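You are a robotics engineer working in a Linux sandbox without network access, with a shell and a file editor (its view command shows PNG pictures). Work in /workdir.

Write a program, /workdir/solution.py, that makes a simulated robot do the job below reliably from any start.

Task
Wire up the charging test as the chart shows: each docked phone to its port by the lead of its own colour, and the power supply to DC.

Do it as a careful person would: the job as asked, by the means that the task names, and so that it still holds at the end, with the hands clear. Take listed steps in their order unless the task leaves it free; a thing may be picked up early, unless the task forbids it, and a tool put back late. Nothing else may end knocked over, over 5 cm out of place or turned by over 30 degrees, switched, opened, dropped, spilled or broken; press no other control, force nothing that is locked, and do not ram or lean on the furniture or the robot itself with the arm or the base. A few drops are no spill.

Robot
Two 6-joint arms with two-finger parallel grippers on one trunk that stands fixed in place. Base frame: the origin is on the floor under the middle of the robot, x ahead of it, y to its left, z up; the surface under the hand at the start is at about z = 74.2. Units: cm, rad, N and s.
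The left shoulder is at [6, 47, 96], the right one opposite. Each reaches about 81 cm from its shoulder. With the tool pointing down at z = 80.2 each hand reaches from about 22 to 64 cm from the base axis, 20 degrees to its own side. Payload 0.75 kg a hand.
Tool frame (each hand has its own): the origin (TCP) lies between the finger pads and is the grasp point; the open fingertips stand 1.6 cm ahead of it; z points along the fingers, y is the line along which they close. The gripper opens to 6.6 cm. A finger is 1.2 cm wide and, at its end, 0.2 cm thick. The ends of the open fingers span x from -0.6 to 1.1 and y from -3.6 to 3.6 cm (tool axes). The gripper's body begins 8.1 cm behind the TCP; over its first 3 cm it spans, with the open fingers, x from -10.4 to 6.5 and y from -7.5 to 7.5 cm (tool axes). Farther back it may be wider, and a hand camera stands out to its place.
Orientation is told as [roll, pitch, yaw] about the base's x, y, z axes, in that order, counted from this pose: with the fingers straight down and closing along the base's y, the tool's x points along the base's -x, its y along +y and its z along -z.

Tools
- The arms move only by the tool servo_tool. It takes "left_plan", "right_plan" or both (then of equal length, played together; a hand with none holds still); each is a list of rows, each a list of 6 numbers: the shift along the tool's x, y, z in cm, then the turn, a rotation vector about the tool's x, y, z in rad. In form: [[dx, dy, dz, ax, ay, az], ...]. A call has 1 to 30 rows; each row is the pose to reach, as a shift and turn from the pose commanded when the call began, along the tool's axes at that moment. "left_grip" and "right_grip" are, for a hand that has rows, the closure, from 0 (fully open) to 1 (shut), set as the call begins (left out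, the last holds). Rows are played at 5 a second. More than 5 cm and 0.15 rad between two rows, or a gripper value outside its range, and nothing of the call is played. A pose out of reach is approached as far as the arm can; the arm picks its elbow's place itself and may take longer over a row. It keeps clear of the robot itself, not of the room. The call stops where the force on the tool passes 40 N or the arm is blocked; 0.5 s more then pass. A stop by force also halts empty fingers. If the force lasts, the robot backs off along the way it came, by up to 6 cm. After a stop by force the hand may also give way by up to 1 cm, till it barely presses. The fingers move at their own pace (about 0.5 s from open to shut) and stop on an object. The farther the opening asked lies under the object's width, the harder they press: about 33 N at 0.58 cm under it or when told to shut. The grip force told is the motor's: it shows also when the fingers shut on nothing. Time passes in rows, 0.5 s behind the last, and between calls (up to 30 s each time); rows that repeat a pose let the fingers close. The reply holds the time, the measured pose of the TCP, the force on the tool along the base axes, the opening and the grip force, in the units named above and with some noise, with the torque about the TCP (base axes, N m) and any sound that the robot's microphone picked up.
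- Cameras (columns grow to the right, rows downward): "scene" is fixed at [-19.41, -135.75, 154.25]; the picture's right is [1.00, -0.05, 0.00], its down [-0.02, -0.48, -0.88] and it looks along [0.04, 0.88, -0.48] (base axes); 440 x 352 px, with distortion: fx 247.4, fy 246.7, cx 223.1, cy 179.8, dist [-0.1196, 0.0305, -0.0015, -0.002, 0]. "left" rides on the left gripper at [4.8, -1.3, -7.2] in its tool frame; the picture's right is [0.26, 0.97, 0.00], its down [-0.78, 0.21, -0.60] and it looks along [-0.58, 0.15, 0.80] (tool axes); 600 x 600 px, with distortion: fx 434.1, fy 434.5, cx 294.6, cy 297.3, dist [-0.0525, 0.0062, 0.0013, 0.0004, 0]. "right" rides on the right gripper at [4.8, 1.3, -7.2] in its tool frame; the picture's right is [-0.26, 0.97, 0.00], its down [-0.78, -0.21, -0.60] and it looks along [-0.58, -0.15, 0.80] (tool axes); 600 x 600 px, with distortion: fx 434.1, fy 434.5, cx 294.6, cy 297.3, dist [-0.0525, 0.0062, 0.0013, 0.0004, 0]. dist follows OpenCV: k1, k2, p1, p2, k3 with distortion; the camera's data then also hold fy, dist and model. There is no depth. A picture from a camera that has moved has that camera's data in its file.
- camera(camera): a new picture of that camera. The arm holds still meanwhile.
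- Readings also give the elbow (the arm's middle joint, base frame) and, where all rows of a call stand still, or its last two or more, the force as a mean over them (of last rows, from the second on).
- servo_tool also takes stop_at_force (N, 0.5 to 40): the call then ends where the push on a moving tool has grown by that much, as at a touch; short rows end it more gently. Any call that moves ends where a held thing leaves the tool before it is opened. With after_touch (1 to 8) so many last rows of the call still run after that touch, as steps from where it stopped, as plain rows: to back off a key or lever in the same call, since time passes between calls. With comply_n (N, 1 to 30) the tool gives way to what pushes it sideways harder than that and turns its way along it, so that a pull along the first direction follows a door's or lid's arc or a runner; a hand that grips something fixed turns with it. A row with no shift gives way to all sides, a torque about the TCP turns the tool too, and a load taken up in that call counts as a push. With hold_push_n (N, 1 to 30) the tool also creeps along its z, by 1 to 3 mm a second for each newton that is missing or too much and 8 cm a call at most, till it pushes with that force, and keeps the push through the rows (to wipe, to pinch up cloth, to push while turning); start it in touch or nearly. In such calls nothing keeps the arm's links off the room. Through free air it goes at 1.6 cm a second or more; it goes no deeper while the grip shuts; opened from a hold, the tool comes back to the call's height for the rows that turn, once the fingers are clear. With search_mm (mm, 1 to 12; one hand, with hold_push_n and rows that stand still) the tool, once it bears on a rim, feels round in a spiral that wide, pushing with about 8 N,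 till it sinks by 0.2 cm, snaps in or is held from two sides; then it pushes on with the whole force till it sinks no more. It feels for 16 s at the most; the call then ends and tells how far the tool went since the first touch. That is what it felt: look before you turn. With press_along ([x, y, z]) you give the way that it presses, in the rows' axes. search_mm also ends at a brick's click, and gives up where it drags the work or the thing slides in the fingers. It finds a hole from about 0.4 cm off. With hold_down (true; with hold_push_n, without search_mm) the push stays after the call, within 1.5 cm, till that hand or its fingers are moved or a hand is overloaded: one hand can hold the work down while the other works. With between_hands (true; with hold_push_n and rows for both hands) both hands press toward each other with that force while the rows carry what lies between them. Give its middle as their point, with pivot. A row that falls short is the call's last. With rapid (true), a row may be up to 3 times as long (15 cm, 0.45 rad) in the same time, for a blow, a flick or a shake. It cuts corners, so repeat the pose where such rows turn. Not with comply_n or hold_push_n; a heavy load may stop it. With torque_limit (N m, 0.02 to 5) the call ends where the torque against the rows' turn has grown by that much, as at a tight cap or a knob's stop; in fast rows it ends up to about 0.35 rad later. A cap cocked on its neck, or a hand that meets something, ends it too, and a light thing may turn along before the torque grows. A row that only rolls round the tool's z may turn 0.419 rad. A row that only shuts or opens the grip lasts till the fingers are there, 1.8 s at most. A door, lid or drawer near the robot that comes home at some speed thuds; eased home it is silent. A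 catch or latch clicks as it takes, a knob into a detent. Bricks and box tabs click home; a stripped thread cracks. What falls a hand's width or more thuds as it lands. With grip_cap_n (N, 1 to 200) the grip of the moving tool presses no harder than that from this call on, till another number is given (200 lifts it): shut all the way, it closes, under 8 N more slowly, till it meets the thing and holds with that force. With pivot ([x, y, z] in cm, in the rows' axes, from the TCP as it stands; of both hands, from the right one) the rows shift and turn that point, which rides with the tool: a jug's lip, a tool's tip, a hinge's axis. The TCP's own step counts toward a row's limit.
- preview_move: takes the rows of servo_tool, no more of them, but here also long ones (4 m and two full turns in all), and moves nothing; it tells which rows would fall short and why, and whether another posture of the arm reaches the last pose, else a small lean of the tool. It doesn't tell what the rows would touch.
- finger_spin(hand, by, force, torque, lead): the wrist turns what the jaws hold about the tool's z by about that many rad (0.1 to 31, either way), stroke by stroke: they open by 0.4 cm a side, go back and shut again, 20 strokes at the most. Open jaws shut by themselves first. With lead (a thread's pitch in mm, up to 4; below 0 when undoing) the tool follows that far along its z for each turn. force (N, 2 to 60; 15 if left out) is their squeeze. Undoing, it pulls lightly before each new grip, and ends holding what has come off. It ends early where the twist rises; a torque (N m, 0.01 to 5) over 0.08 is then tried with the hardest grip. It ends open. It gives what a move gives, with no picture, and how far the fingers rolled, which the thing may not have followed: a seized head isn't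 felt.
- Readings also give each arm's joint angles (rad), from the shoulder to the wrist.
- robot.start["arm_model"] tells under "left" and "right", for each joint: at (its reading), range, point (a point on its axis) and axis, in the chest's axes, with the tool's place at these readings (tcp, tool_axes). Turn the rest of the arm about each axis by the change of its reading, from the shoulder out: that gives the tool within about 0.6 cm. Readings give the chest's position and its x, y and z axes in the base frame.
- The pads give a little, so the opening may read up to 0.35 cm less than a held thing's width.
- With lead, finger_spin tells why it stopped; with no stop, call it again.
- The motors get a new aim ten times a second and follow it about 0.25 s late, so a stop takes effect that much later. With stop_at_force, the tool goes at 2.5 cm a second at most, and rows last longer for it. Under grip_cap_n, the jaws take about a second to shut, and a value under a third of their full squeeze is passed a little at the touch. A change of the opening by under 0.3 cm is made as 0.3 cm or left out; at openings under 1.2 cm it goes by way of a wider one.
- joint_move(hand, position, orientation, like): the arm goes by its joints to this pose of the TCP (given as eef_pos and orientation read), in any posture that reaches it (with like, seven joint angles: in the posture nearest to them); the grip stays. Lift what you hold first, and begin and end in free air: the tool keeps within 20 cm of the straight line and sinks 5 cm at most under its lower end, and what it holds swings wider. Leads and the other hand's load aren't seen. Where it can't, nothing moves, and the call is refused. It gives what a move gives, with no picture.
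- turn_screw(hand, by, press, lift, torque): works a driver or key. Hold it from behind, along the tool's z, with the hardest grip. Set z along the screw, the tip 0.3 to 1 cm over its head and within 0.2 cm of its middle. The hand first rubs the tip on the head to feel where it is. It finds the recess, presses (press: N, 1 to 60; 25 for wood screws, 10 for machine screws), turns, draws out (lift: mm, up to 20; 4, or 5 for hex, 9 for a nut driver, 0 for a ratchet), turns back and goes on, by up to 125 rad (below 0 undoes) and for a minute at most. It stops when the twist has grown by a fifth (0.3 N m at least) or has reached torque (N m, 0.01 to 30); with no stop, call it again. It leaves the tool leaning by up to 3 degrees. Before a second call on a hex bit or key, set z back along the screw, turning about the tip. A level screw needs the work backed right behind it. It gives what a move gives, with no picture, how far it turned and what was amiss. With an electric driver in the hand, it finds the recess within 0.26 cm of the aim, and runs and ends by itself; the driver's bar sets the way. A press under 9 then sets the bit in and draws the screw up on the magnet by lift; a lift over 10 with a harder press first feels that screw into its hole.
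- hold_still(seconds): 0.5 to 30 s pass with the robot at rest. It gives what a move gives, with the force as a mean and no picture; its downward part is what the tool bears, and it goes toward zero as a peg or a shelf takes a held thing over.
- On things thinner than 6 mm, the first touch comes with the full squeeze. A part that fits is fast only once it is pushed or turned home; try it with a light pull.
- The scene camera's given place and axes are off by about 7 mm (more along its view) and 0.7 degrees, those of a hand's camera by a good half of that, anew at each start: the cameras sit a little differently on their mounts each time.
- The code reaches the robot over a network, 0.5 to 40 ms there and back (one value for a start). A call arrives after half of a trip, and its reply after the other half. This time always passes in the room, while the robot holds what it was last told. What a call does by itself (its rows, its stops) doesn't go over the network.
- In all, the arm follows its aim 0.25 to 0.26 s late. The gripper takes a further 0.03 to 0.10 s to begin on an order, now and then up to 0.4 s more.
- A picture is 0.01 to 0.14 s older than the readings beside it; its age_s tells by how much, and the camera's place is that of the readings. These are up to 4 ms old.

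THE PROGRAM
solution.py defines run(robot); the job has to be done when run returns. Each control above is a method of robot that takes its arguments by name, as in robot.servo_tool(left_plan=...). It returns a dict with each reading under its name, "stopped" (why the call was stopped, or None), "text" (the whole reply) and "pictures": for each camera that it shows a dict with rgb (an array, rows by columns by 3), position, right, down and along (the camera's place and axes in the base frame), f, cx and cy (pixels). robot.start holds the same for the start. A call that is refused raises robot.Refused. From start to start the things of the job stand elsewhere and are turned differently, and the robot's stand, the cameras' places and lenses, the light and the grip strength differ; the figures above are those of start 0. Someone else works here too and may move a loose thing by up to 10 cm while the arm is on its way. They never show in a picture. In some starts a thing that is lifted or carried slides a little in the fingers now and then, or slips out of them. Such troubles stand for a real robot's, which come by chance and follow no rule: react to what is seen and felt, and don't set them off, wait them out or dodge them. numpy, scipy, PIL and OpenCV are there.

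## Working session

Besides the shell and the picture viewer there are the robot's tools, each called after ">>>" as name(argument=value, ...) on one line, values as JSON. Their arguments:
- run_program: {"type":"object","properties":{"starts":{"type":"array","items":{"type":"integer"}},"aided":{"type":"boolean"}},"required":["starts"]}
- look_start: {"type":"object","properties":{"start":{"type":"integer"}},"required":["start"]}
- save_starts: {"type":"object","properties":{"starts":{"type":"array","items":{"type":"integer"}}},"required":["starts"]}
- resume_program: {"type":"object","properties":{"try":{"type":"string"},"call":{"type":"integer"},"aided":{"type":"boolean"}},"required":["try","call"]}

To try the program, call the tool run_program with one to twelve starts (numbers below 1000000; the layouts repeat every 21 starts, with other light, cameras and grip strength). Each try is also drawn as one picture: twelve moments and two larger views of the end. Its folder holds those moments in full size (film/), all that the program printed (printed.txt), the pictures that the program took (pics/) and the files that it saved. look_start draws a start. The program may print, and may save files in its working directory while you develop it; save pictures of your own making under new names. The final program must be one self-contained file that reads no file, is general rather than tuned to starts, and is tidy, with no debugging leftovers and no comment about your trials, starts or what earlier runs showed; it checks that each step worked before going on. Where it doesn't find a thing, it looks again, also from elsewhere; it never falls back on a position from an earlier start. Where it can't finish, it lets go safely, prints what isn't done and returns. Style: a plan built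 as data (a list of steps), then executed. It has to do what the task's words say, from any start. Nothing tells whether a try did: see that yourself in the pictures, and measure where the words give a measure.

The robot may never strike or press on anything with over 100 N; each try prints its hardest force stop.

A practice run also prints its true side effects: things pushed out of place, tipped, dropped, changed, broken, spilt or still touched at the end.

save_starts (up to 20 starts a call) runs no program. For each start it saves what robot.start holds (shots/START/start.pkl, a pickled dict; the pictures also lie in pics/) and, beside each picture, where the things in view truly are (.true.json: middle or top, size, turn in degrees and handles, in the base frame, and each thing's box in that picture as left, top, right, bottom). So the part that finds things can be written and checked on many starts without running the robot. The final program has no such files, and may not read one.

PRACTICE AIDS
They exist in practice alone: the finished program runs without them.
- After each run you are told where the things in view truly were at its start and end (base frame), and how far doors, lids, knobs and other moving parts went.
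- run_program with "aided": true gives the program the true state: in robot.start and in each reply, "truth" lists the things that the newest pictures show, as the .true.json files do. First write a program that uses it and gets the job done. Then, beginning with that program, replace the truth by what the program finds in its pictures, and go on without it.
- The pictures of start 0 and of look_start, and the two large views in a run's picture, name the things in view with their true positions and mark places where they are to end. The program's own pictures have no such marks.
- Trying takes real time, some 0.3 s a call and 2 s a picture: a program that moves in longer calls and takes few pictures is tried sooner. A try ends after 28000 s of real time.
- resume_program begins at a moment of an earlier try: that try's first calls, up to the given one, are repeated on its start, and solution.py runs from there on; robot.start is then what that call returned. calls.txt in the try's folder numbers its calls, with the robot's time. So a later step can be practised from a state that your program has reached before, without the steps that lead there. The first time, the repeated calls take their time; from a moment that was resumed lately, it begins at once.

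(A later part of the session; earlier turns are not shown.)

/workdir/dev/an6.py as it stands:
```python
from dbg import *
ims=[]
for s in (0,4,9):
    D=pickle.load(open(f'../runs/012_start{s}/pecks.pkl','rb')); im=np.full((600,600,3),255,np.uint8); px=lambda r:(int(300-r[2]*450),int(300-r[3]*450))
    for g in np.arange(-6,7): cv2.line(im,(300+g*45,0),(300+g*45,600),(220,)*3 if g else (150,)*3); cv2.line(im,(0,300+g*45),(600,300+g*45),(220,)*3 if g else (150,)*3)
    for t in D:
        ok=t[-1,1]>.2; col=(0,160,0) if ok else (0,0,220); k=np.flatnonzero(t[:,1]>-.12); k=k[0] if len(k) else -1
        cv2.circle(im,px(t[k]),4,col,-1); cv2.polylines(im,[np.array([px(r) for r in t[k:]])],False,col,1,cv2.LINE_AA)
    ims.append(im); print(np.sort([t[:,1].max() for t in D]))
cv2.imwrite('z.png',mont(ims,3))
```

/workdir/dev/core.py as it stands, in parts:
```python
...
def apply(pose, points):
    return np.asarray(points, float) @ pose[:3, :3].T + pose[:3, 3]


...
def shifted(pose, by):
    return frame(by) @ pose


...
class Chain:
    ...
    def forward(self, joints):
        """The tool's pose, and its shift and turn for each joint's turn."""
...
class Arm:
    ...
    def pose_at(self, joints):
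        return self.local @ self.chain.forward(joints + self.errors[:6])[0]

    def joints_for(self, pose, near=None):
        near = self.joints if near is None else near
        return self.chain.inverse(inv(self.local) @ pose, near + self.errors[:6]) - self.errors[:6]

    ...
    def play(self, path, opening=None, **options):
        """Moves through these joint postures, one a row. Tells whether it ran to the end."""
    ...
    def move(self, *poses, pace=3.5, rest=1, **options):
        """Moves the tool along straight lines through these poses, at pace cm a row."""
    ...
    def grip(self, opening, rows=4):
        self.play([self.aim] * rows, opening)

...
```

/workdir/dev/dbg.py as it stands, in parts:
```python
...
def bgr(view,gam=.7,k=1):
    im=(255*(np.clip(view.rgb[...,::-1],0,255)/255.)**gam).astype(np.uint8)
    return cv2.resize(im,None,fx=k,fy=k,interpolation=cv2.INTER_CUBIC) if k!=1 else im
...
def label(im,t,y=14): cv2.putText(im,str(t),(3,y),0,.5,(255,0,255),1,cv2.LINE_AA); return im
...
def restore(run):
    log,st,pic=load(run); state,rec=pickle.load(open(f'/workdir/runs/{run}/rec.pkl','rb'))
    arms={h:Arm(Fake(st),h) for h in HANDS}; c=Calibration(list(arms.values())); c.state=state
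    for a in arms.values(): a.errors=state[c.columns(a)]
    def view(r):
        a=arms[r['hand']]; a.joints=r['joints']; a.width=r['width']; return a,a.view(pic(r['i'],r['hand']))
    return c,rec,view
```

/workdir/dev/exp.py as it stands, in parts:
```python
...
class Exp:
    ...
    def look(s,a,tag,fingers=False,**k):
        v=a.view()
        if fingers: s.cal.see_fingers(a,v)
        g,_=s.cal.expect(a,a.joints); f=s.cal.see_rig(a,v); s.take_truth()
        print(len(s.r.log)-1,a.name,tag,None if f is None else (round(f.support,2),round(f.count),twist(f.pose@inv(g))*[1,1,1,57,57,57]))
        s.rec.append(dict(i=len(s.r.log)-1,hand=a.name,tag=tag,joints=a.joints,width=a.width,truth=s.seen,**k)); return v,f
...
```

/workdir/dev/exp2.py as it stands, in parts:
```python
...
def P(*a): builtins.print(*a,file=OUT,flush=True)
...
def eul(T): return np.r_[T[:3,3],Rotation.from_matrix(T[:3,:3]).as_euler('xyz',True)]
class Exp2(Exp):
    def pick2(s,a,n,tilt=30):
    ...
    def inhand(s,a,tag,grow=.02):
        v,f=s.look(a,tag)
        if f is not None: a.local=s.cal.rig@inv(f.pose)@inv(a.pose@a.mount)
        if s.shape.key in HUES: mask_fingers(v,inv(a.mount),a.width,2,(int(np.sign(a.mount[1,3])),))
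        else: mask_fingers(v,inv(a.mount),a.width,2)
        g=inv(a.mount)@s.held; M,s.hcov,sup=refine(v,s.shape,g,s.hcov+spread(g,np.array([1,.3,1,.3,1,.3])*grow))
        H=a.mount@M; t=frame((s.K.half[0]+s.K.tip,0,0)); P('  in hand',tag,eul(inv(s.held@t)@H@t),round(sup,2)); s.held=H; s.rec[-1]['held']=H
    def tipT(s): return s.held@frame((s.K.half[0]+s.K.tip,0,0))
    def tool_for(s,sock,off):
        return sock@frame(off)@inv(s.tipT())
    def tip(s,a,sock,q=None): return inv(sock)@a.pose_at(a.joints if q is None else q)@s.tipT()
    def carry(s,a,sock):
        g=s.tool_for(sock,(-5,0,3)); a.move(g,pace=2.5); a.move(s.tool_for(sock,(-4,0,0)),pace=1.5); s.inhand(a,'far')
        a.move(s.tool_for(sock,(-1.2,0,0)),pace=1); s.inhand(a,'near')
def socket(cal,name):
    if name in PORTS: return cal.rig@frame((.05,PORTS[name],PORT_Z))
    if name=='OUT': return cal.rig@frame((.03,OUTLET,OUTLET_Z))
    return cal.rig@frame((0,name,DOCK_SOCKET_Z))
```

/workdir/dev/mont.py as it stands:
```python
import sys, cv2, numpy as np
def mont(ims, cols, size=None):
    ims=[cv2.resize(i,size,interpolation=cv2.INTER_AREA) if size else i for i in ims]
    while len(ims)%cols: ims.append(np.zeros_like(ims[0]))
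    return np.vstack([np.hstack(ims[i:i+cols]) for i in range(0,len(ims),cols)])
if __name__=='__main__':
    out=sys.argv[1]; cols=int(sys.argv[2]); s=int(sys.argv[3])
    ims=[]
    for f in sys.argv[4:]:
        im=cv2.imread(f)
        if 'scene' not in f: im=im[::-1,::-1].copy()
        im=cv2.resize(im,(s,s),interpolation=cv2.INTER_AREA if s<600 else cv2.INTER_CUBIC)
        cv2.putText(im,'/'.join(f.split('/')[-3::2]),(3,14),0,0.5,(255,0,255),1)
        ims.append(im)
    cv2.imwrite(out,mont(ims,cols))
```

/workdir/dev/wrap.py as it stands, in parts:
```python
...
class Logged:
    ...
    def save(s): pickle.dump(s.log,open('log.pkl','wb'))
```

```bash
cd /workdir/dev; cat > ../solution.py <<'E'
import sys; sys.path.insert(0,'/workdir/dev')
from exp2 import *
def run(robot):
    e=Exp2(robot); D=[]; rng=np.random.default_rng(0)
    try:
        y=e.cal.state[1]
        h,n,sn=('right','red wide plug','2') if y<-3 else ('left','green slim plug',14.5) if y<5 else ('right','black round plug0','DC')
        a=e.arms[h]; e.pick2(a,n); sock=socket(e.cal,sn); e.carry(a,sock)
        def nudge(d): return a.move(shifted(a.pose_at(a.aim),sock[:3,:3]@d),pace=1,rest=0)
        for k in range(36):
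            off=rng.uniform(-1,1,2)*[.2,.2]*(k>2)
            a.move(e.tool_for(sock,(-3,*off)),e.tool_for(sock,(-1,*off)),pace=.7)
            e.inhand(a,'peck',.06); tr=[]
            for i in range(12):
                t=e.tip(a,sock); err=off-t[1:3,3]; x=t[0,3]
                if x>-.3 and np.abs(err).max()<.04 or x>-.15: break
                nudge(np.r_[np.clip((-.15-x)*.4,0.03,.3),.8*err])
            tr.append(np.r_[0,eul(t),a.force@sock[:3,:3]])
            for j in range(7):
                nudge([.1,0,0]); t=e.tip(a,sock); tr.append(np.r_[j+1,eul(t),a.force@sock[:3,:3]])
                if tr[0][7]-tr[-1][7]>7: break
            D.append(np.array(tr)); P(k,i,off,tr[0][1:7],tr[-1][:10],'sound' in a.reply['text'] or 'click' in a.reply['text'])
            if k<4: e.look(a,'in')
    finally: e.save(); pickle.dump(D,open('pecks.pkl','wb'))
E
```

```text
(no output)
```

>>> run_program(starts=[0,4,9], aided=true)

```text
start 0: the program ran to its end; ended at 506 s after 611 calls; force stops 0; side effects: red lead b is still touched; picture: runs/013_start0/film.png
truly, at the start (base frame, cm): red lead middle [38.0, -4.5, 74.4]; red slim plug middle [49.9, -3.6, 74.6], turned -108.0 degrees; red wide plug middle [47.2, -12.2, 74.6], turned -108.0 degrees; green lead middle [35.2, 26.4, 74.4]; green slim plug middle [46.9, 28.8, 74.6], turned -100.0 degrees; green wide plug middle [45.4, 20.0, 74.6], turned -100.0 degrees; yellow lead middle [31.2, 4.6, 74.3]; yellow slim plug middle [43.2, 5.4, 74.6], turned -109.0 degrees; yellow wide plug middle [40.0, -3.4, 74.7], turned -107.0 degrees; blue lead middle [28.0, -13.7, 74.3]; blue slim plug middle [38.3, -7.6, 74.6], turned -83.0 degrees; blue wide plug middle [39.5, -16.7, 74.6], turned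 -82.0 degrees; black lead middle [35.1, -27.1, 74.4]; black round plug middle [46.5, -30.9, 74.7], turned -131.0 degrees; black round plug middle [40.7, -37.7, 74.7], turned -131.0 degrees; docked phone middle [58.7, -21.9, 77.6], turned -97.0 degrees
truly, at the end (base frame, cm): red lead middle [40.6, -2.1, 75.1]; red slim plug middle [49.9, -3.6, 74.6], turned -110.0 degrees; red wide plug middle [52.2, -2.4, 77.8], turned -97.0 degrees; green lead middle [35.2, 26.4, 74.4]; green slim plug middle [46.9, 28.8, 74.6], turned -100.0 degrees; green wide plug middle [45.4, 20.0, 74.6], turned -100.0 degrees; yellow lead middle [31.2, 4.8, 74.3]; yellow slim plug middle [43.2, 5.4, 74.6], turned -109.0 degrees; blue lead middle [28.7, -12.0, 74.3]; black lead middle [35.1, -27.1, 74.4]; docked phone middle [62.3, 6.9, 77.6], turned -97.0 degrees; docked phone middle [58.7, -21.9, 77.6], turned -97.0 degrees; docked phone middle [63.4, 15.8, 77.6], turned -97.0 degrees; docked phone middle [57.6, -30.8, 77.6], turned -97.0 degrees; wiring chart middle [82.3, -6.5, 87.3], turned -95.0 degrees; stripped phone frame middle [57.9, 65.4, 76.6], turned -97.0 degrees

start 4: the program ran to its end; ended at 516 s after 622 calls; force stops 1, the hardest at 40 N; side effects: green lead a is still touched; picture: runs/013_start4/film.png
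truly, at the start (base frame, cm): red lead middle [31.8, 11.9, 74.5]; red slim plug middle [43.7, 10.2, 74.6], turned -121.0 degrees; red wide plug middle [39.1, 2.5, 74.6], turned -121.0 degrees; green lead middle [39.0, 36.6, 74.4]; green slim plug middle [50.4, 40.1, 74.6], turned -95.0 degrees; green wide plug middle [49.7, 31.1, 74.6], turned -95.0 degrees; yellow lead middle [32.2, 19.0, 74.5]; yellow slim plug middle [42.1, 25.9, 74.6], turned -79.0 degrees; yellow wide plug middle [43.9, 17.1, 74.7], turned -78.0 degrees; blue lead middle [30.4, -3.3, 74.4]; blue slim plug middle [42.2, -3.2, 74.6], turned -112.0 degrees; blue wide plug middle [39.0, -11.6, 74.6], turned -112.0 degrees; black lead middle [26.1, -19.9, 74.4]; black round plug middle [37.9, -17.8, 74.7], turned -102.0 degrees; black round plug middle [36.0, -26.6, 74.7], turned -102.0 degrees; docked phone middle [53.8, -11.7, 77.6], turned -104.0 degrees
truly, at the end (base frame, cm): green lead middle [43.0, 25.8, 75.2]; green slim plug middle [52.5, 18.5, 77.6], turned -104.0 degrees; green wide plug middle [47.1, 17.2, 74.6], turned -147.0 degrees; black lead middle [26.1, -19.9, 74.4]; black round plug middle [36.0, -26.6, 74.7], turned -102.0 degrees; docked phone middle [60.8, 16.4, 77.6], turned -104.0 degrees; docked phone middle [62.9, 25.2, 77.6], turned -104.0 degrees; freshly glued phone middle [30.7, -54.9, 76.1], turned -104.0 degrees; lilac back glass middle [40.4, -57.3, 75.7], turned -104.0 degrees; docked phone middle [53.8, -11.7, 77.6], turned -104.0 degrees; ribbed wooden rest middle [40.4, -57.3, 74.9], turned -104.0 degrees; phone battery middle [55.3, 51.2, 75.7], turned -104.0 degrees; wiring chart middle [78.1, -3.2, 87.3], turned -104.0 degrees; end stop middle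 [27.7, -65.0, 75.0], turned -104.0 degrees; end stop middle [35.9, -67.0, 75.0], turned -104.0 degrees; short parts rest middle [52.6, 54.5, 74.8], turned -104.0 degrees

start 9: the program ran to its end; ended at 487 s after 586 calls; force stops 0; side effects: black lead a is still touched; picture: runs/013_start9/film.png
truly, at the start (base frame, cm): red lead middle [34.6, 7.5, 74.5]; red slim plug middle [46.7, 10.7, 74.6], turned -106.0 degrees; red wide plug middle [44.4, 2.0, 74.6], turned -106.0 degrees; green lead middle [24.1, 26.7, 74.0]; green slim plug middle [35.2, 30.8, 74.6], turned -92.0 degrees; green wide plug middle [35.0, 21.8, 74.6], turned -92.0 degrees; yellow lead middle [26.8, 7.2, 74.3]; yellow slim plug middle [36.7, 13.8, 74.6], turned -79.0 degrees; yellow wide plug middle [38.6, 5.0, 74.6], turned -79.0 degrees; blue lead middle [33.0, -7.7, 74.4]; blue slim plug middle [44.5, -4.4, 74.6], turned -96.0 degrees; blue wide plug middle [43.6, -13.4, 74.6], turned -96.0 degrees; black lead middle [34.8, -19.6, 74.4]; black round plug middle [46.7, -17.9, 74.7], turned -104.0 degrees; black round plug middle [44.5, -26.6, 74.7], turned -104.0 degrees; docked phone middle [58.1, 20.8, 77.6], turned -89.0 degrees
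truly, at the end (base frame, cm): red wide plug middle [44.4, 2.0, 74.6], turned -106.0 degrees; green slim plug middle [35.2, 30.8, 74.6], turned -92.0 degrees; green wide plug middle [35.0, 21.8, 74.6], turned -92.0 degrees; yellow slim plug middle [36.7, 13.8, 74.6], turned -79.0 degrees; blue slim plug middle [44.5, -4.4, 74.6], turned -96.0 degrees; black lead middle [37.9, -10.7, 75.3]; black round plug middle [49.3, -0.5, 77.5], turned -88.0 degrees; docked phone middle [58.3, -8.2, 77.6], turned -89.0 degrees; docked phone middle [58.4, -17.2, 77.6], turned -89.0 degrees; docked phone middle [58.1, 20.8, 77.6], turned -89.0 degrees; phone battery middle [44.2, 53.1, 75.7], turned -89.0 degrees; short parts rest middle [40.6, 55.7, 74.8], turned -89.0 degrees; docked phone middle [58.0, 29.8, 77.6], turned -89.0 degrees; wiring chart middle [81.7, -0.2, 87.3], turned -90.0 degrees
```

```bash
cd /workdir/dev; for s in 0 4 9; do grep '^[0-9]* [0-9]* \[' ../runs/013_start$s/out.txt | head -14| cut -c1-190; done; sed -i 's/012_/013_/; s/k=np.flatnonzero(t\[:,1\]>-.12); k=k\[0\] if len(k) else -1/k=0/; s/ok=t\[-1,1\]>.2/ok=t[-1,1]>{0:.1,4:.2,9:.25}[s]/; s/\*450/*900/g; s/g\*45/g*90/g' an6.py; python3 an6.py
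```

```text
0 5 [ 0. -0.] [-0.21 -0.01  0.   -0.15 -0.05 -0.14] [  7.    -0.04   0.13   0.01  -0.48   0.23  -0.17  -9.49 -10.16   4.6 ] False
1 5 [-0. -0.] [-0.13 -0.01  0.01 -0.01 -0.03 -0.12] [  7.    -0.03   0.1   -0.    -0.34   0.37  -0.32 -10.68 -12.92   5.  ] False
2 7 [0. 0.] [-0.14  0.1   0.08 -0.06 -0.05 -0.03] [  6.    -0.09   0.14   0.06  -0.4    0.24  -0.24  -9.99 -12.84   3.3 ] False
3 4 [0.04 0.09] [-0.3   0.07  0.12 -0.05  0.09 -0.09] [  7.    -0.1    0.16   0.07  -0.38   0.48  -0.3  -10.53 -12.5    5.5 ] False
4 7 [0.02 0.17] [-0.11  0.11  0.19 -0.1   0.48 -0.03] [  7.    -0.04   0.11   0.11  -0.34   0.77  -0.01  -8.66 -10.37   4.1 ] False
5 7 [ 0.13 -0.2 ] [-0.13  0.1  -0.12  0.49  1.27 -0.08] [ 7.   -0.08  0.61 -0.2   0.49  1.6   0.37 -8.14 -8.8   2.6 ] False
6 8 [ 0.14 -0.19] [-0.13  0.14 -0.24 -0.13  0.06 -0.16] [ 7.   -0.09  0.53 -0.2  -0.13  0.38  0.35 -7.37 -8.51  2.3 ] False
7 9 [ 0.09 -0.13] [-0.08  0.11 -0.06 -0.42 -0.54 -0.11] [ 7.   -0.06  0.5  -0.49 -0.51 -0.26  0.45 -6.5  -7.3   2.2 ] False
8 9 [0.15 0.02] [-0.15  0.14 -0.09 -0.26 -0.13 -0.28] [ 7.   -0.05  0.53 -0.01 -0.3   0.19  0.26 -7.06 -6.86  1.3 ] False
9 10 [-0.08 -0.03] [-0.14 -0.11  0.12 -0.56  0.   -0.16] [ 7.   -0.06  0.37  0.32 -0.42  0.15  0.27 -6.95 -7.75  1.3 ] False
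10 7 [-0.19 -0.15] [-0.23 -0.17 -0.18 -0.32 -0.2  -0.03] [ 7.    0.05  0.06  0.05 -0.27 -0.22  0.   -7.45 -9.52  4.  ] False
11 7 [0.07 0.06] [-0.11  0.05  0.11 -0.14 -0.5  -0.01] [ 7.   -0.06  0.36  0.05 -0.28 -0.23  0.29 -6.59 -7.41  1.1 ] False
12 6 [ 0.05 -0.05] [-0.22  0.04 -0.07 -0.23 -0.46  0.01] [ 7.   -0.04  0.34 -0.13 -0.27 -0.13  0.43 -6.72 -8.03  1.1 ] False
13 5 [0.2  0.19] [-0.27  0.23  0.21 -0.27 -0.49 -0.11] [ 7.   -0.05  0.48  0.21 -0.4  -0.22  0.25 -3.44 -0.7   1.3 ] False
0 7 [ 0. -0.] [-0.2  -0.01 -0.04  0.25  0.92 -0.5 ] [  7.     0.2   -0.09  -0.02   0.5    1.42  -0.46 -12.68   3.34   6.6 ] False
1 7 [-0. -0.] [-0.2  -0.    0.01  0.17  0.15 -0.36] [  6.     0.15  -0.12  -0.02   0.26   0.37  -0.29 -11.83   2.83   6.4 ] False
2 9 [0. 0.] [-0.12  0.03  0.    0.05  0.46 -0.12] [  5.     0.15  -0.05  -0.02   0.1    0.74  -0.09 -11.61   3.19   6.5 ] False
3 6 [0.04 0.09] [-0.26  0.05  0.11  0.27 -0.05 -0.35] [  7.     0.19  -0.03   0.     0.28   0.33  -0.24 -11.83   3.65   5.2 ] False
4 6 [0.02 0.17] [-0.22  0.02  0.17  0.17  0.38 -0.31] [  7.     0.14  -0.11   0.05   0.36   0.88  -0.3  -14.98   5.55   7.4 ] False
5 7 [ 0.13 -0.2 ] [-0.17  0.16 -0.19 -0.3   0.65  0.41] [  7.     0.04  -0.05  -0.58  -0.1    1.27   0.13 -10.45   2.66   3.1 ] False
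6 6 [ 0.14 -0.19] [-0.26  0.17 -0.18  0.19  0.16 -0.06] [  7.     0.04   0.12  -0.48   0.25   0.72   0.03 -10.77   2.27   2.7 ] False
7 9 [ 0.09 -0.13] [-0.11  0.1  -0.06  0.08  0.3  -0.14] [  5.     0.19   0.05   0.01   0.18   0.47   0.04 -11.1    3.63   4.9 ] False
8 11 [0.15 0.02] [-0.16  0.2  -0.04  0.05  0.15 -0.04] [  4.     0.15   0.05   0.1    0.05   0.26   0.18 -10.79   3.6    4.8 ] False
9 9 [-0.08 -0.03] [-0.08 -0.11  0.02  0.04  3.28 -0.05] [  4.     0.09  -0.17  -0.03   0.18   3.56  -0.12 -11.71   3.58   6.4 ] False
10 10 [-0.19 -0.15] [-0.17 -0.19 -0.18 -0.19  0.07 -0.34] [  5.     0.13  -0.19  -0.02  -0.1    0.18  -0.16 -13.17   3.22   7.5 ] False
11 11 [0.07 0.06] [-0.09  0.21  0.08 -0.01 -0.06 -0.31] [  5.     0.26   0.05   0.01  -0.01   0.16  -0.2  -10.96   3.05   7.1 ] False
12 9 [ 0.05 -0.05] [-0.06  0.07  0.    0.15 -0.01 -0.33] [  5.     0.19  -0.02   0.01   0.24   0.21  -0.38 -11.57   2.59   6.3 ] False
13 8 [0.2  0.19] [-0.06  0.23  0.18  0.12  0.12 -0.38] [  7.     0.25   0.08   0.05   0.26   0.5   -0.28 -12.49   3.8    4.9 ] False
0 5 [ 0. -0.] [-0.26  0.01 -0.01 -0.5  -0.35  0.19] [ 7.    0.27  0.01 -0.08 -0.61 -0.19  0.1  -9.21 -9.9   2.7 ] False
1 6 [-0. -0.] [-0.23  0.02  0.02 -0.42 -0.78 -0.08] [ 7.    0.27 -0.05 -0.07 -0.69 -0.34 -0.07 -7.8  -9.22  1.6 ] False
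2 6 [0. 0.] [-0.18 -0.03  0.   -0.27 -0.17 -0.19] [ 7.    0.28 -0.07 -0.08 -0.48  0.11 -0.39 -7.9  -9.51  1.8 ] False
3 5 [0.04 0.09] [-0.15  0.09 -0.    0.06 -0.3  -0.12] [ 7.    0.23  0.12 -0.04  0.01 -0.08 -0.14 -7.29 -7.82  1.  ] False
4 8 [0.02 0.17] [-0.11 -0.03  0.28  0.23 -0.54  0.17] [ 7.    0.25  0.13  0.01  0.07 -0.21  0.29 -7.39 -8.42  0.6 ] False
5 8 [ 0.13 -0.2 ] [-0.1   0.1  -0.27  0.16  0.33 -0.04] [ 7.    0.21  0.26 -0.25  0.05  0.6  -0.01 -7.48 -7.42  2.3 ] False
6 6 [ 0.14 -0.19] [-0.15  0.11 -0.22  0.01 -0.22 -0.07] [  7.     0.21   0.15  -0.2   -0.1    0.05  -0.22  -9.32 -10.6    3.6 ] False
7 9 [ 0.09 -0.13] [-0.07  0.15 -0.08 -0.05 -0.11 -0.1 ] [ 7.    0.21  0.33 -0.2  -0.05  0.16  0.13 -8.29 -8.41  1.1 ] False
8 6 [0.15 0.02] [-0.13  0.1   0.07 -0.02 -0.35 -0.02] [ 7.    0.2   0.34 -0.04 -0.13 -0.2   0.23 -6.89 -8.03  1.2 ] False
9 5 [-0.08 -0.03] [-0.24 -0.06 -0.06  0.31  0.18  0.46] [ 7.    0.35 -0.07 -0.12  0.2   0.39  0.42 -7.81 -9.72  2.4 ] False
10 7 [-0.19 -0.15] [-0.06 -0.17 -0.18  0.06 -0.14  0.08] [ 7.    0.28 -0.1  -0.11 -0.1   0.01  0.31 -7.39 -8.12  2.  ] False
11 7 [0.07 0.06] [-0.14  0.09  0.12  0.12 -0.5   0.26] [ 7.    0.26  0.1  -0.05 -0.09 -0.23  0.35 -7.49 -8.22  0.  ] False
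12 4 [ 0.05 -0.05] [-0.22  0.02 -0.05  0.2  -0.27  0.34] [ 7.    0.36 -0.1  -0.12  0.04 -0.06  0.17 -6.8  -9.63  2.1 ] False
13 6 [0.2  0.19] [-0.15  0.12  0.21  0.2  -0.39  0.25] [ 7.    0.22  0.31  0.06  0.1  -0.23  0.5  -7.08 -7.72  1.4 ] False
[-0.1  -0.1  -0.09 -0.09 -0.07 -0.05 -0.05 -0.05 -0.05 -0.05 -0.05 -0.05 -0.05 -0.05 -0.04 -0.04 -0.04 -0.04 -0.04 -0.03 -0.02 -0.01 -0.01 -0.01 -0.01 -0.01  0.01  0.01  0.02  0.03  0.03  0.03  0.04
  0.04  0.05  0.05]
[0.04 0.05 0.09 0.12 0.13 0.13 0.13 0.13 0.13 0.14 0.15 0.15 0.15 0.15 0.15 0.15 0.15 0.15 0.16 0.18 0.18 0.19 0.19 0.19 0.19 0.2  0.21 0.22 0.22 0.23 0.25 0.26 0.26 0.28 0.28 0.32]
[0.12 0.19 0.2  0.2  0.2  0.21 0.21 0.22 0.22 0.23 0.23 0.23 0.23 0.24 0.25 0.25 0.25 0.26 0.26 0.27 0.27 0.27 0.28 0.28 0.28 0.29 0.3  0.31 0.31 0.32 0.35 0.36 0.37 0.38 0.39 0.41]
```

View /workdir/dev/z.png

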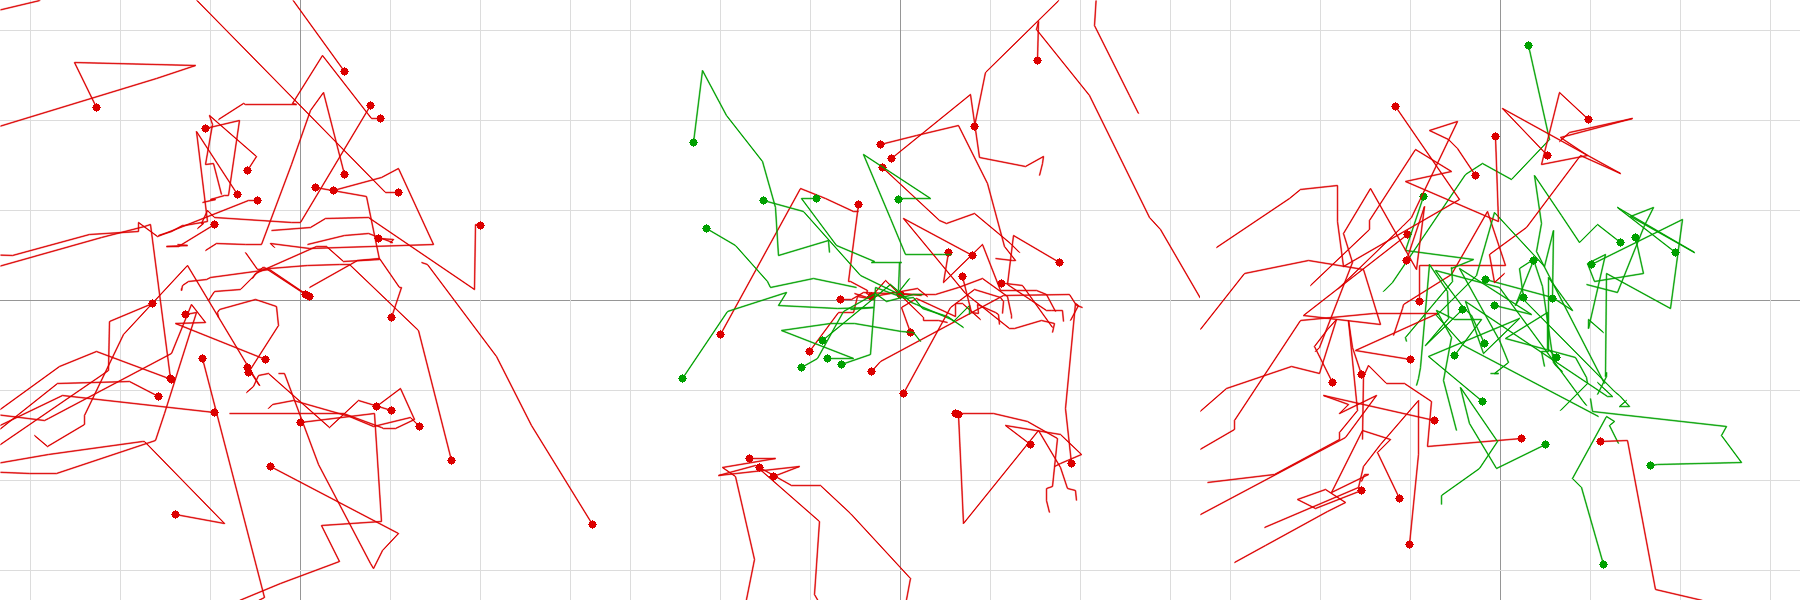

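```bash
cd /workdir/dev; cat > t2.py <<'E'
from dbg import *
ims=[]
for run in ('013_start0','013_start4','013_start9'):
    c,rec,view=restore(run)
    for r in [r for r in rec if r['tag']=='peck'][:1]+[r for r in rec if r['tag']=='in'][:2]:
        a,v=view(r); ims.append(label(cv2.resize(bgr(v)[250:430,200:400],None,fx=3,fy=3,interpolation=cv2.INTER_CUBIC),r['tag']))
cv2.imwrite('m1.png',mont(ims,3))
E
python3 t2.py
```

```text
(no output)
```

View /workdir/dev/m1.png

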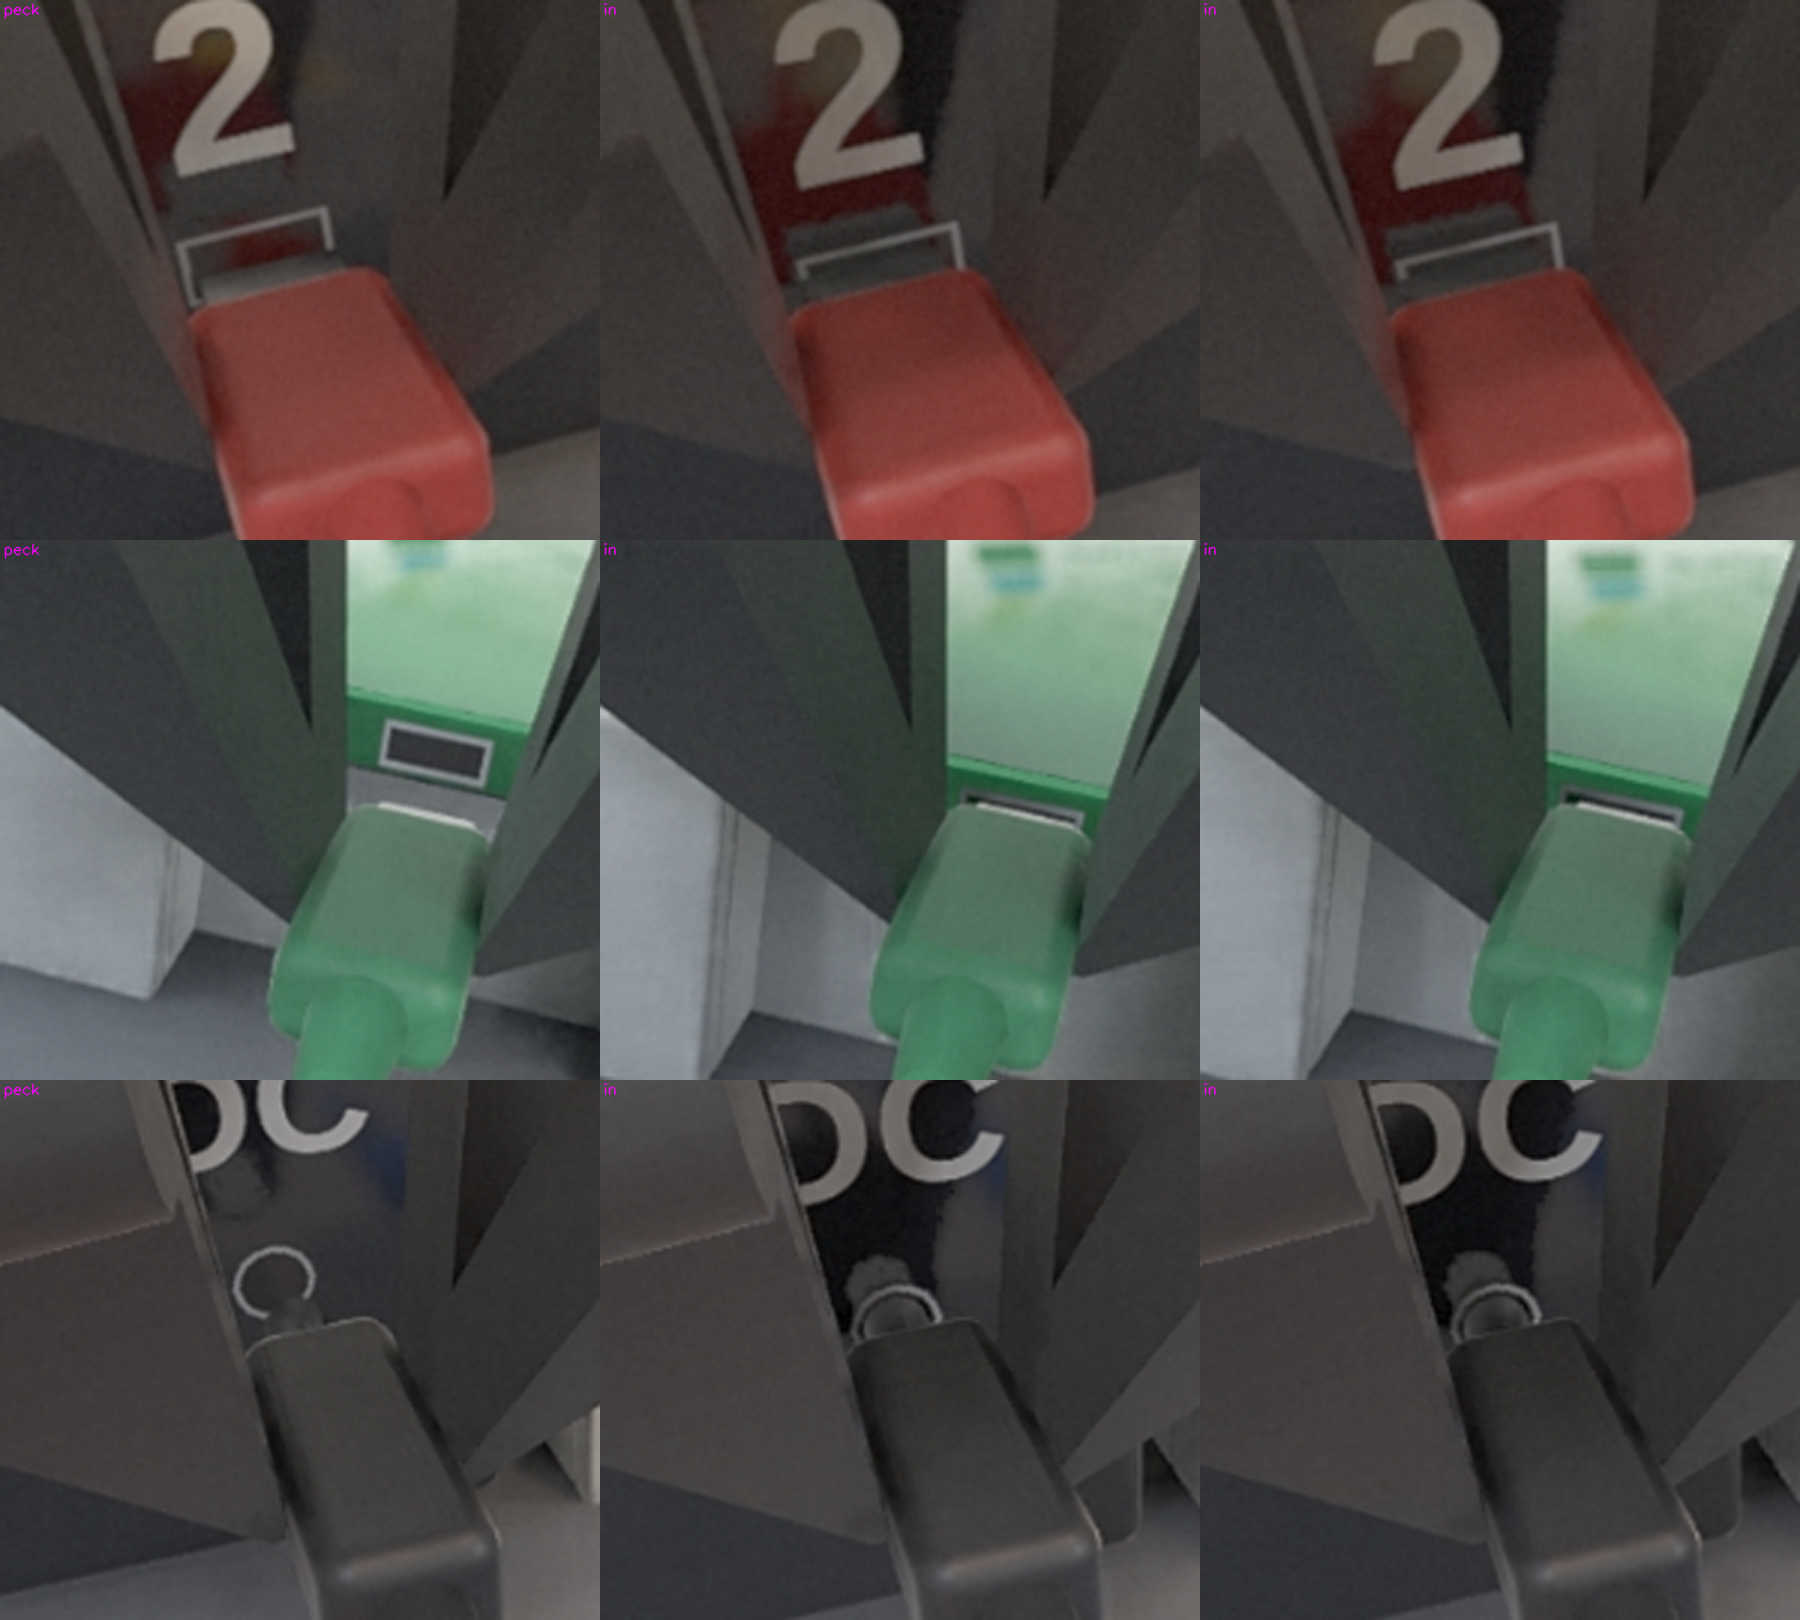

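```bash
cd /workdir/dev; cat >> exp2.py <<'E'
def insert(e,a,sock):
    def nudge(d): return a.move(shifted(a.pose_at(a.aim),sock[:3,:3]@d),pace=1,rest=0)
    a.move(e.tool_for(sock,(-3,0,0)),e.tool_for(sock,(-1,0,0)),pace=.7)
    e.inhand(a,'peck',.06)
    for i in range(12):
        t=e.tip(a,sock); err=-t[1:3,3]; x=t[0,3]
        if x>-.35 and np.abs(err).max()<.04 or x>-.2: break
        nudge(np.r_[np.clip((-.2-x)*.4,0.03,.3),.8*err])
    P('aligned',i,eul(t)); f0=a.force@sock[:3,:3]
    for j in range(3):
        nudge([.1,0,0]); t=e.tip(a,sock); P('  adv',eul(t),a.force@sock[:3,:3]-f0)
    base=a.aim; q0=a.joints; x0=t[0,3]; P0=a.pose
    for F in (1,2,4,6,8,10,12,14,16,18,20,22,24,26,28,30):
        T,J=a.chain.forward(a.joints+a.errors[:6]); w=F*sock[:3,0]; r=(T@e.tipT())[:3,3]-T[:3,3]
        q=a.joints_for(shifted(P0,sock[:3,0]*max(0,t[0,3]-x0)))
        ok=a.play([base+q-q0+J.T@np.r_[w,np.cross(r,w)]/JOINT_STIFFNESS]*2); t=e.tip(a,sock)
        P('  push',F,eul(t),a.force@sock[:3,:3]-f0,a.reply['stopped'],a.width,[l for l in a.reply['text'].split('\n') if not l.startswith(('left','right','t:','chest'))])
        if not ok or np.abs(t[1:3,3]).max()>.6 or t[0,3]>e.K.tip+.4: break
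    e.look(a,'pushed')
    a.play([a.aim+(a.joints-a.aim)*k/4 for k in (1,2,3,4,4)]); P('  relaxed',eul(e.tip(a,sock)),a.force@sock[:3,:3]); e.inhand(a,'relaxed',.2)
    a.grip(a.width+.8); P('  open',eul(e.tip(a,sock))); e.look(a,'open'); a.move(shifted(a.pose_at(a.aim),3*Z),shifted(a.pose,8*Z-4*sock[:3,0]),pace=1.5); a.grip(6.6); e.look(a,'after')
    P([(t['name'],apply(inv(sock),t['centre']),t['yaw'],t['tilt']) for t in e.seen if 'plug' in t['name'] and np.linalg.norm(apply(inv(sock),t['centre']))<5])
E
cat > ../solution.py <<'E'
import sys; sys.path.insert(0,'/workdir/dev')
from exp2 import *
def run(robot):
    e=Exp2(robot)
    try:
        y=e.cal.state[1]
        h,n,sn=('right','red wide plug','2') if y<-3 else ('left','green slim plug',14.5) if y<5 else ('right','black round plug0','DC')
        a=e.arms[h]; e.pick2(a,n); sock=socket(e.cal,sn); e.carry(a,sock); insert(e,a,sock)
    finally: e.save()
E
```

```text
(no output)
```

>>> run_program(starts=[0,4,9], aided=true)

```text
start 0: the program ran to its end; ended at 71 s after 66 calls; force stops 0; side effects: none; picture: runs/014_start0/film.png
truly, at the start (base frame, cm): red lead middle [38.0, -4.5, 74.4]; red slim plug middle [49.9, -3.6, 74.6], turned -108.0 degrees; red wide plug middle [47.2, -12.2, 74.6], turned -108.0 degrees; green lead middle [35.2, 26.4, 74.4]; green slim plug middle [46.9, 28.8, 74.6], turned -100.0 degrees; green wide plug middle [45.4, 20.0, 74.6], turned -100.0 degrees; yellow lead middle [31.2, 4.6, 74.3]; yellow slim plug middle [43.2, 5.4, 74.6], turned -109.0 degrees; yellow wide plug middle [40.0, -3.4, 74.7], turned -107.0 degrees; blue lead middle [28.0, -13.7, 74.3]; blue slim plug middle [38.3, -7.6, 74.6], turned -83.0 degrees; blue wide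 plug middle [39.5, -16.7, 74.6], turned -82.0 degrees; black lead middle [35.1, -27.1, 74.4]; black round plug middle [46.5, -30.9, 74.7], turned -131.0 degrees; black round plug middle [40.7, -37.7, 74.7], turned -131.0 degrees; docked phone middle [58.7, -21.9, 77.6], turned -97.0 degrees
truly, at the end (base frame, cm): red lead middle [40.6, -2.4, 75.1]; red slim plug middle [49.9, -3.6, 74.6], turned -108.0 degrees; red wide plug middle [52.6, -3.1, 77.3], turned -94.0 degrees; green lead middle [35.2, 26.4, 74.4]; green slim plug middle [46.9, 28.8, 74.6], turned -100.0 degrees; green wide plug middle [45.4, 20.0, 74.6], turned -100.0 degrees; yellow lead middle [31.2, 4.6, 74.3]; yellow slim plug middle [43.2, 5.4, 74.6], turned -109.0 degrees; blue lead middle [29.2, -11.7, 74.4]; black lead middle [35.1, -27.1, 74.4]; docked phone middle [62.3, 6.9, 77.6], turned -97.0 degrees; docked phone middle [58.7, -21.9, 77.6], turned -97.0 degrees; docked phone middle [63.4, 15.8, 77.6], turned -97.0 degrees; docked phone middle [57.6, -30.8, 77.6], turned -97.0 degrees; short parts rest middle [49.6, 43.7, 74.8], turned -97.0 degrees; phone battery middle [52.8, 40.7, 75.7], turned -97.0 degrees

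start 4: the program ran to its end; ended at 79 s after 73 calls; force stops 1, the hardest at 40 N; side effects: none; picture: runs/014_start4/film.png
truly, at the start (base frame, cm): red lead middle [31.8, 11.9, 74.5]; red slim plug middle [43.7, 10.2, 74.6], turned -121.0 degrees; red wide plug middle [39.1, 2.5, 74.6], turned -121.0 degrees; green lead middle [39.0, 36.6, 74.4]; green slim plug middle [50.4, 40.1, 74.6], turned -95.0 degrees; green wide plug middle [49.7, 31.1, 74.6], turned -95.0 degrees; yellow lead middle [32.2, 19.0, 74.5]; yellow slim plug middle [42.1, 25.9, 74.6], turned -79.0 degrees; yellow wide plug middle [43.9, 17.1, 74.7], turned -78.0 degrees; blue lead middle [30.4, -3.3, 74.4]; blue slim plug middle [42.2, -3.2, 74.6], turned -112.0 degrees; blue wide plug middle [39.0, -11.6, 74.6], turned -112.0 degrees; black lead middle [26.1, -19.9, 74.4]; black round plug middle [37.9, -17.8, 74.7], turned -102.0 degrees; black round plug middle [36.0, -26.6, 74.7], turned -102.0 degrees; docked phone middle [53.8, -11.7, 77.6], turned -104.0 degrees
truly, at the end (base frame, cm): green lead middle [42.6, 26.8, 75.2]; green slim plug middle [53.0, 18.4, 77.6], turned -104.0 degrees; black lead middle [26.1, -19.9, 74.4]; black round plug middle [36.0, -26.6, 74.7], turned -102.0 degrees; docked phone middle [60.8, 16.4, 77.6], turned -104.0 degrees; docked phone middle [62.9, 25.2, 77.6], turned -104.0 degrees; freshly glued phone middle [30.7, -54.9, 76.1], turned -104.0 degrees; lilac back glass middle [40.4, -57.3, 75.7], turned -104.0 degrees; ribbed wooden rest middle [40.4, -57.3, 74.9], turned -104.0 degrees; docked phone middle [53.8, -11.7, 77.6], turned -104.0 degrees; end stop middle [27.7, -65.0, 75.0], turned -104.0 degrees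; phone battery middle [55.3, 51.2, 75.7], turned -104.0 degrees; end stop middle [35.9, -67.0, 75.0], turned -104.0 degrees; wiring chart middle [78.1, -3.2, 87.3], turned -104.0 degrees; windowed silicone pad middle [50.1, -59.7, 75.8], turned -104.0 degrees; short parts rest middle [52.6, 54.5, 74.8], turned -104.0 degrees

start 9: the program ran to its end; ended at 74 s after 69 calls; force stops 0; side effects: none; picture: runs/014_start9/film.png
truly, at the start (base frame, cm): red lead middle [34.6, 7.5, 74.5]; red slim plug middle [46.7, 10.7, 74.6], turned -106.0 degrees; red wide plug middle [44.4, 2.0, 74.6], turned -106.0 degrees; green lead middle [24.1, 26.7, 74.0]; green slim plug middle [35.2, 30.8, 74.6], turned -92.0 degrees; green wide plug middle [35.0, 21.8, 74.6], turned -92.0 degrees; yellow lead middle [26.8, 7.2, 74.3]; yellow slim plug middle [36.7, 13.8, 74.6], turned -79.0 degrees; yellow wide plug middle [38.6, 5.0, 74.6], turned -79.0 degrees; blue lead middle [33.0, -7.7, 74.4]; blue slim plug middle [44.5, -4.4, 74.6], turned -96.0 degrees; blue wide plug middle [43.6, -13.4, 74.6], turned -96.0 degrees; black lead middle [34.8, -19.6, 74.4]; black round plug middle [46.7, -17.9, 74.7], turned -104.0 degrees; black round plug middle [44.5, -26.6, 74.7], turned -104.0 degrees; docked phone middle [58.1, 20.8, 77.6], turned -89.0 degrees
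truly, at the end (base frame, cm): red slim plug middle [46.7, 10.7, 74.6], turned -106.0 degrees; red wide plug middle [44.4, 2.0, 74.6], turned -106.0 degrees; green slim plug middle [35.2, 30.8, 74.6], turned -92.0 degrees; green wide plug middle [35.0, 21.8, 74.6], turned -92.0 degrees; yellow slim plug middle [36.7, 13.8, 74.6], turned -79.0 degrees; blue slim plug middle [44.5, -4.4, 74.6], turned -96.0 degrees; black lead middle [37.6, -11.4, 74.7]; black round plug middle [49.1, 0.2, 74.7], turned -63.0 degrees; docked phone middle [58.3, -8.2, 77.6], turned -89.0 degrees; docked phone middle [58.4, -17.2, 77.6], turned -89.0 degrees; docked phone middle [58.1, 20.8, 77.6], turned -89.0 degrees; phone battery middle [44.2, 53.1, 75.7], turned -89.0 degrees; short parts rest middle [40.6, 55.7, 74.8], turned -89.0 degrees; docked phone middle [58.0, 29.8, 77.6], turned -89.0 degrees; wiring chart middle [81.7, -0.2, 87.3], turned -90.0 degrees
```

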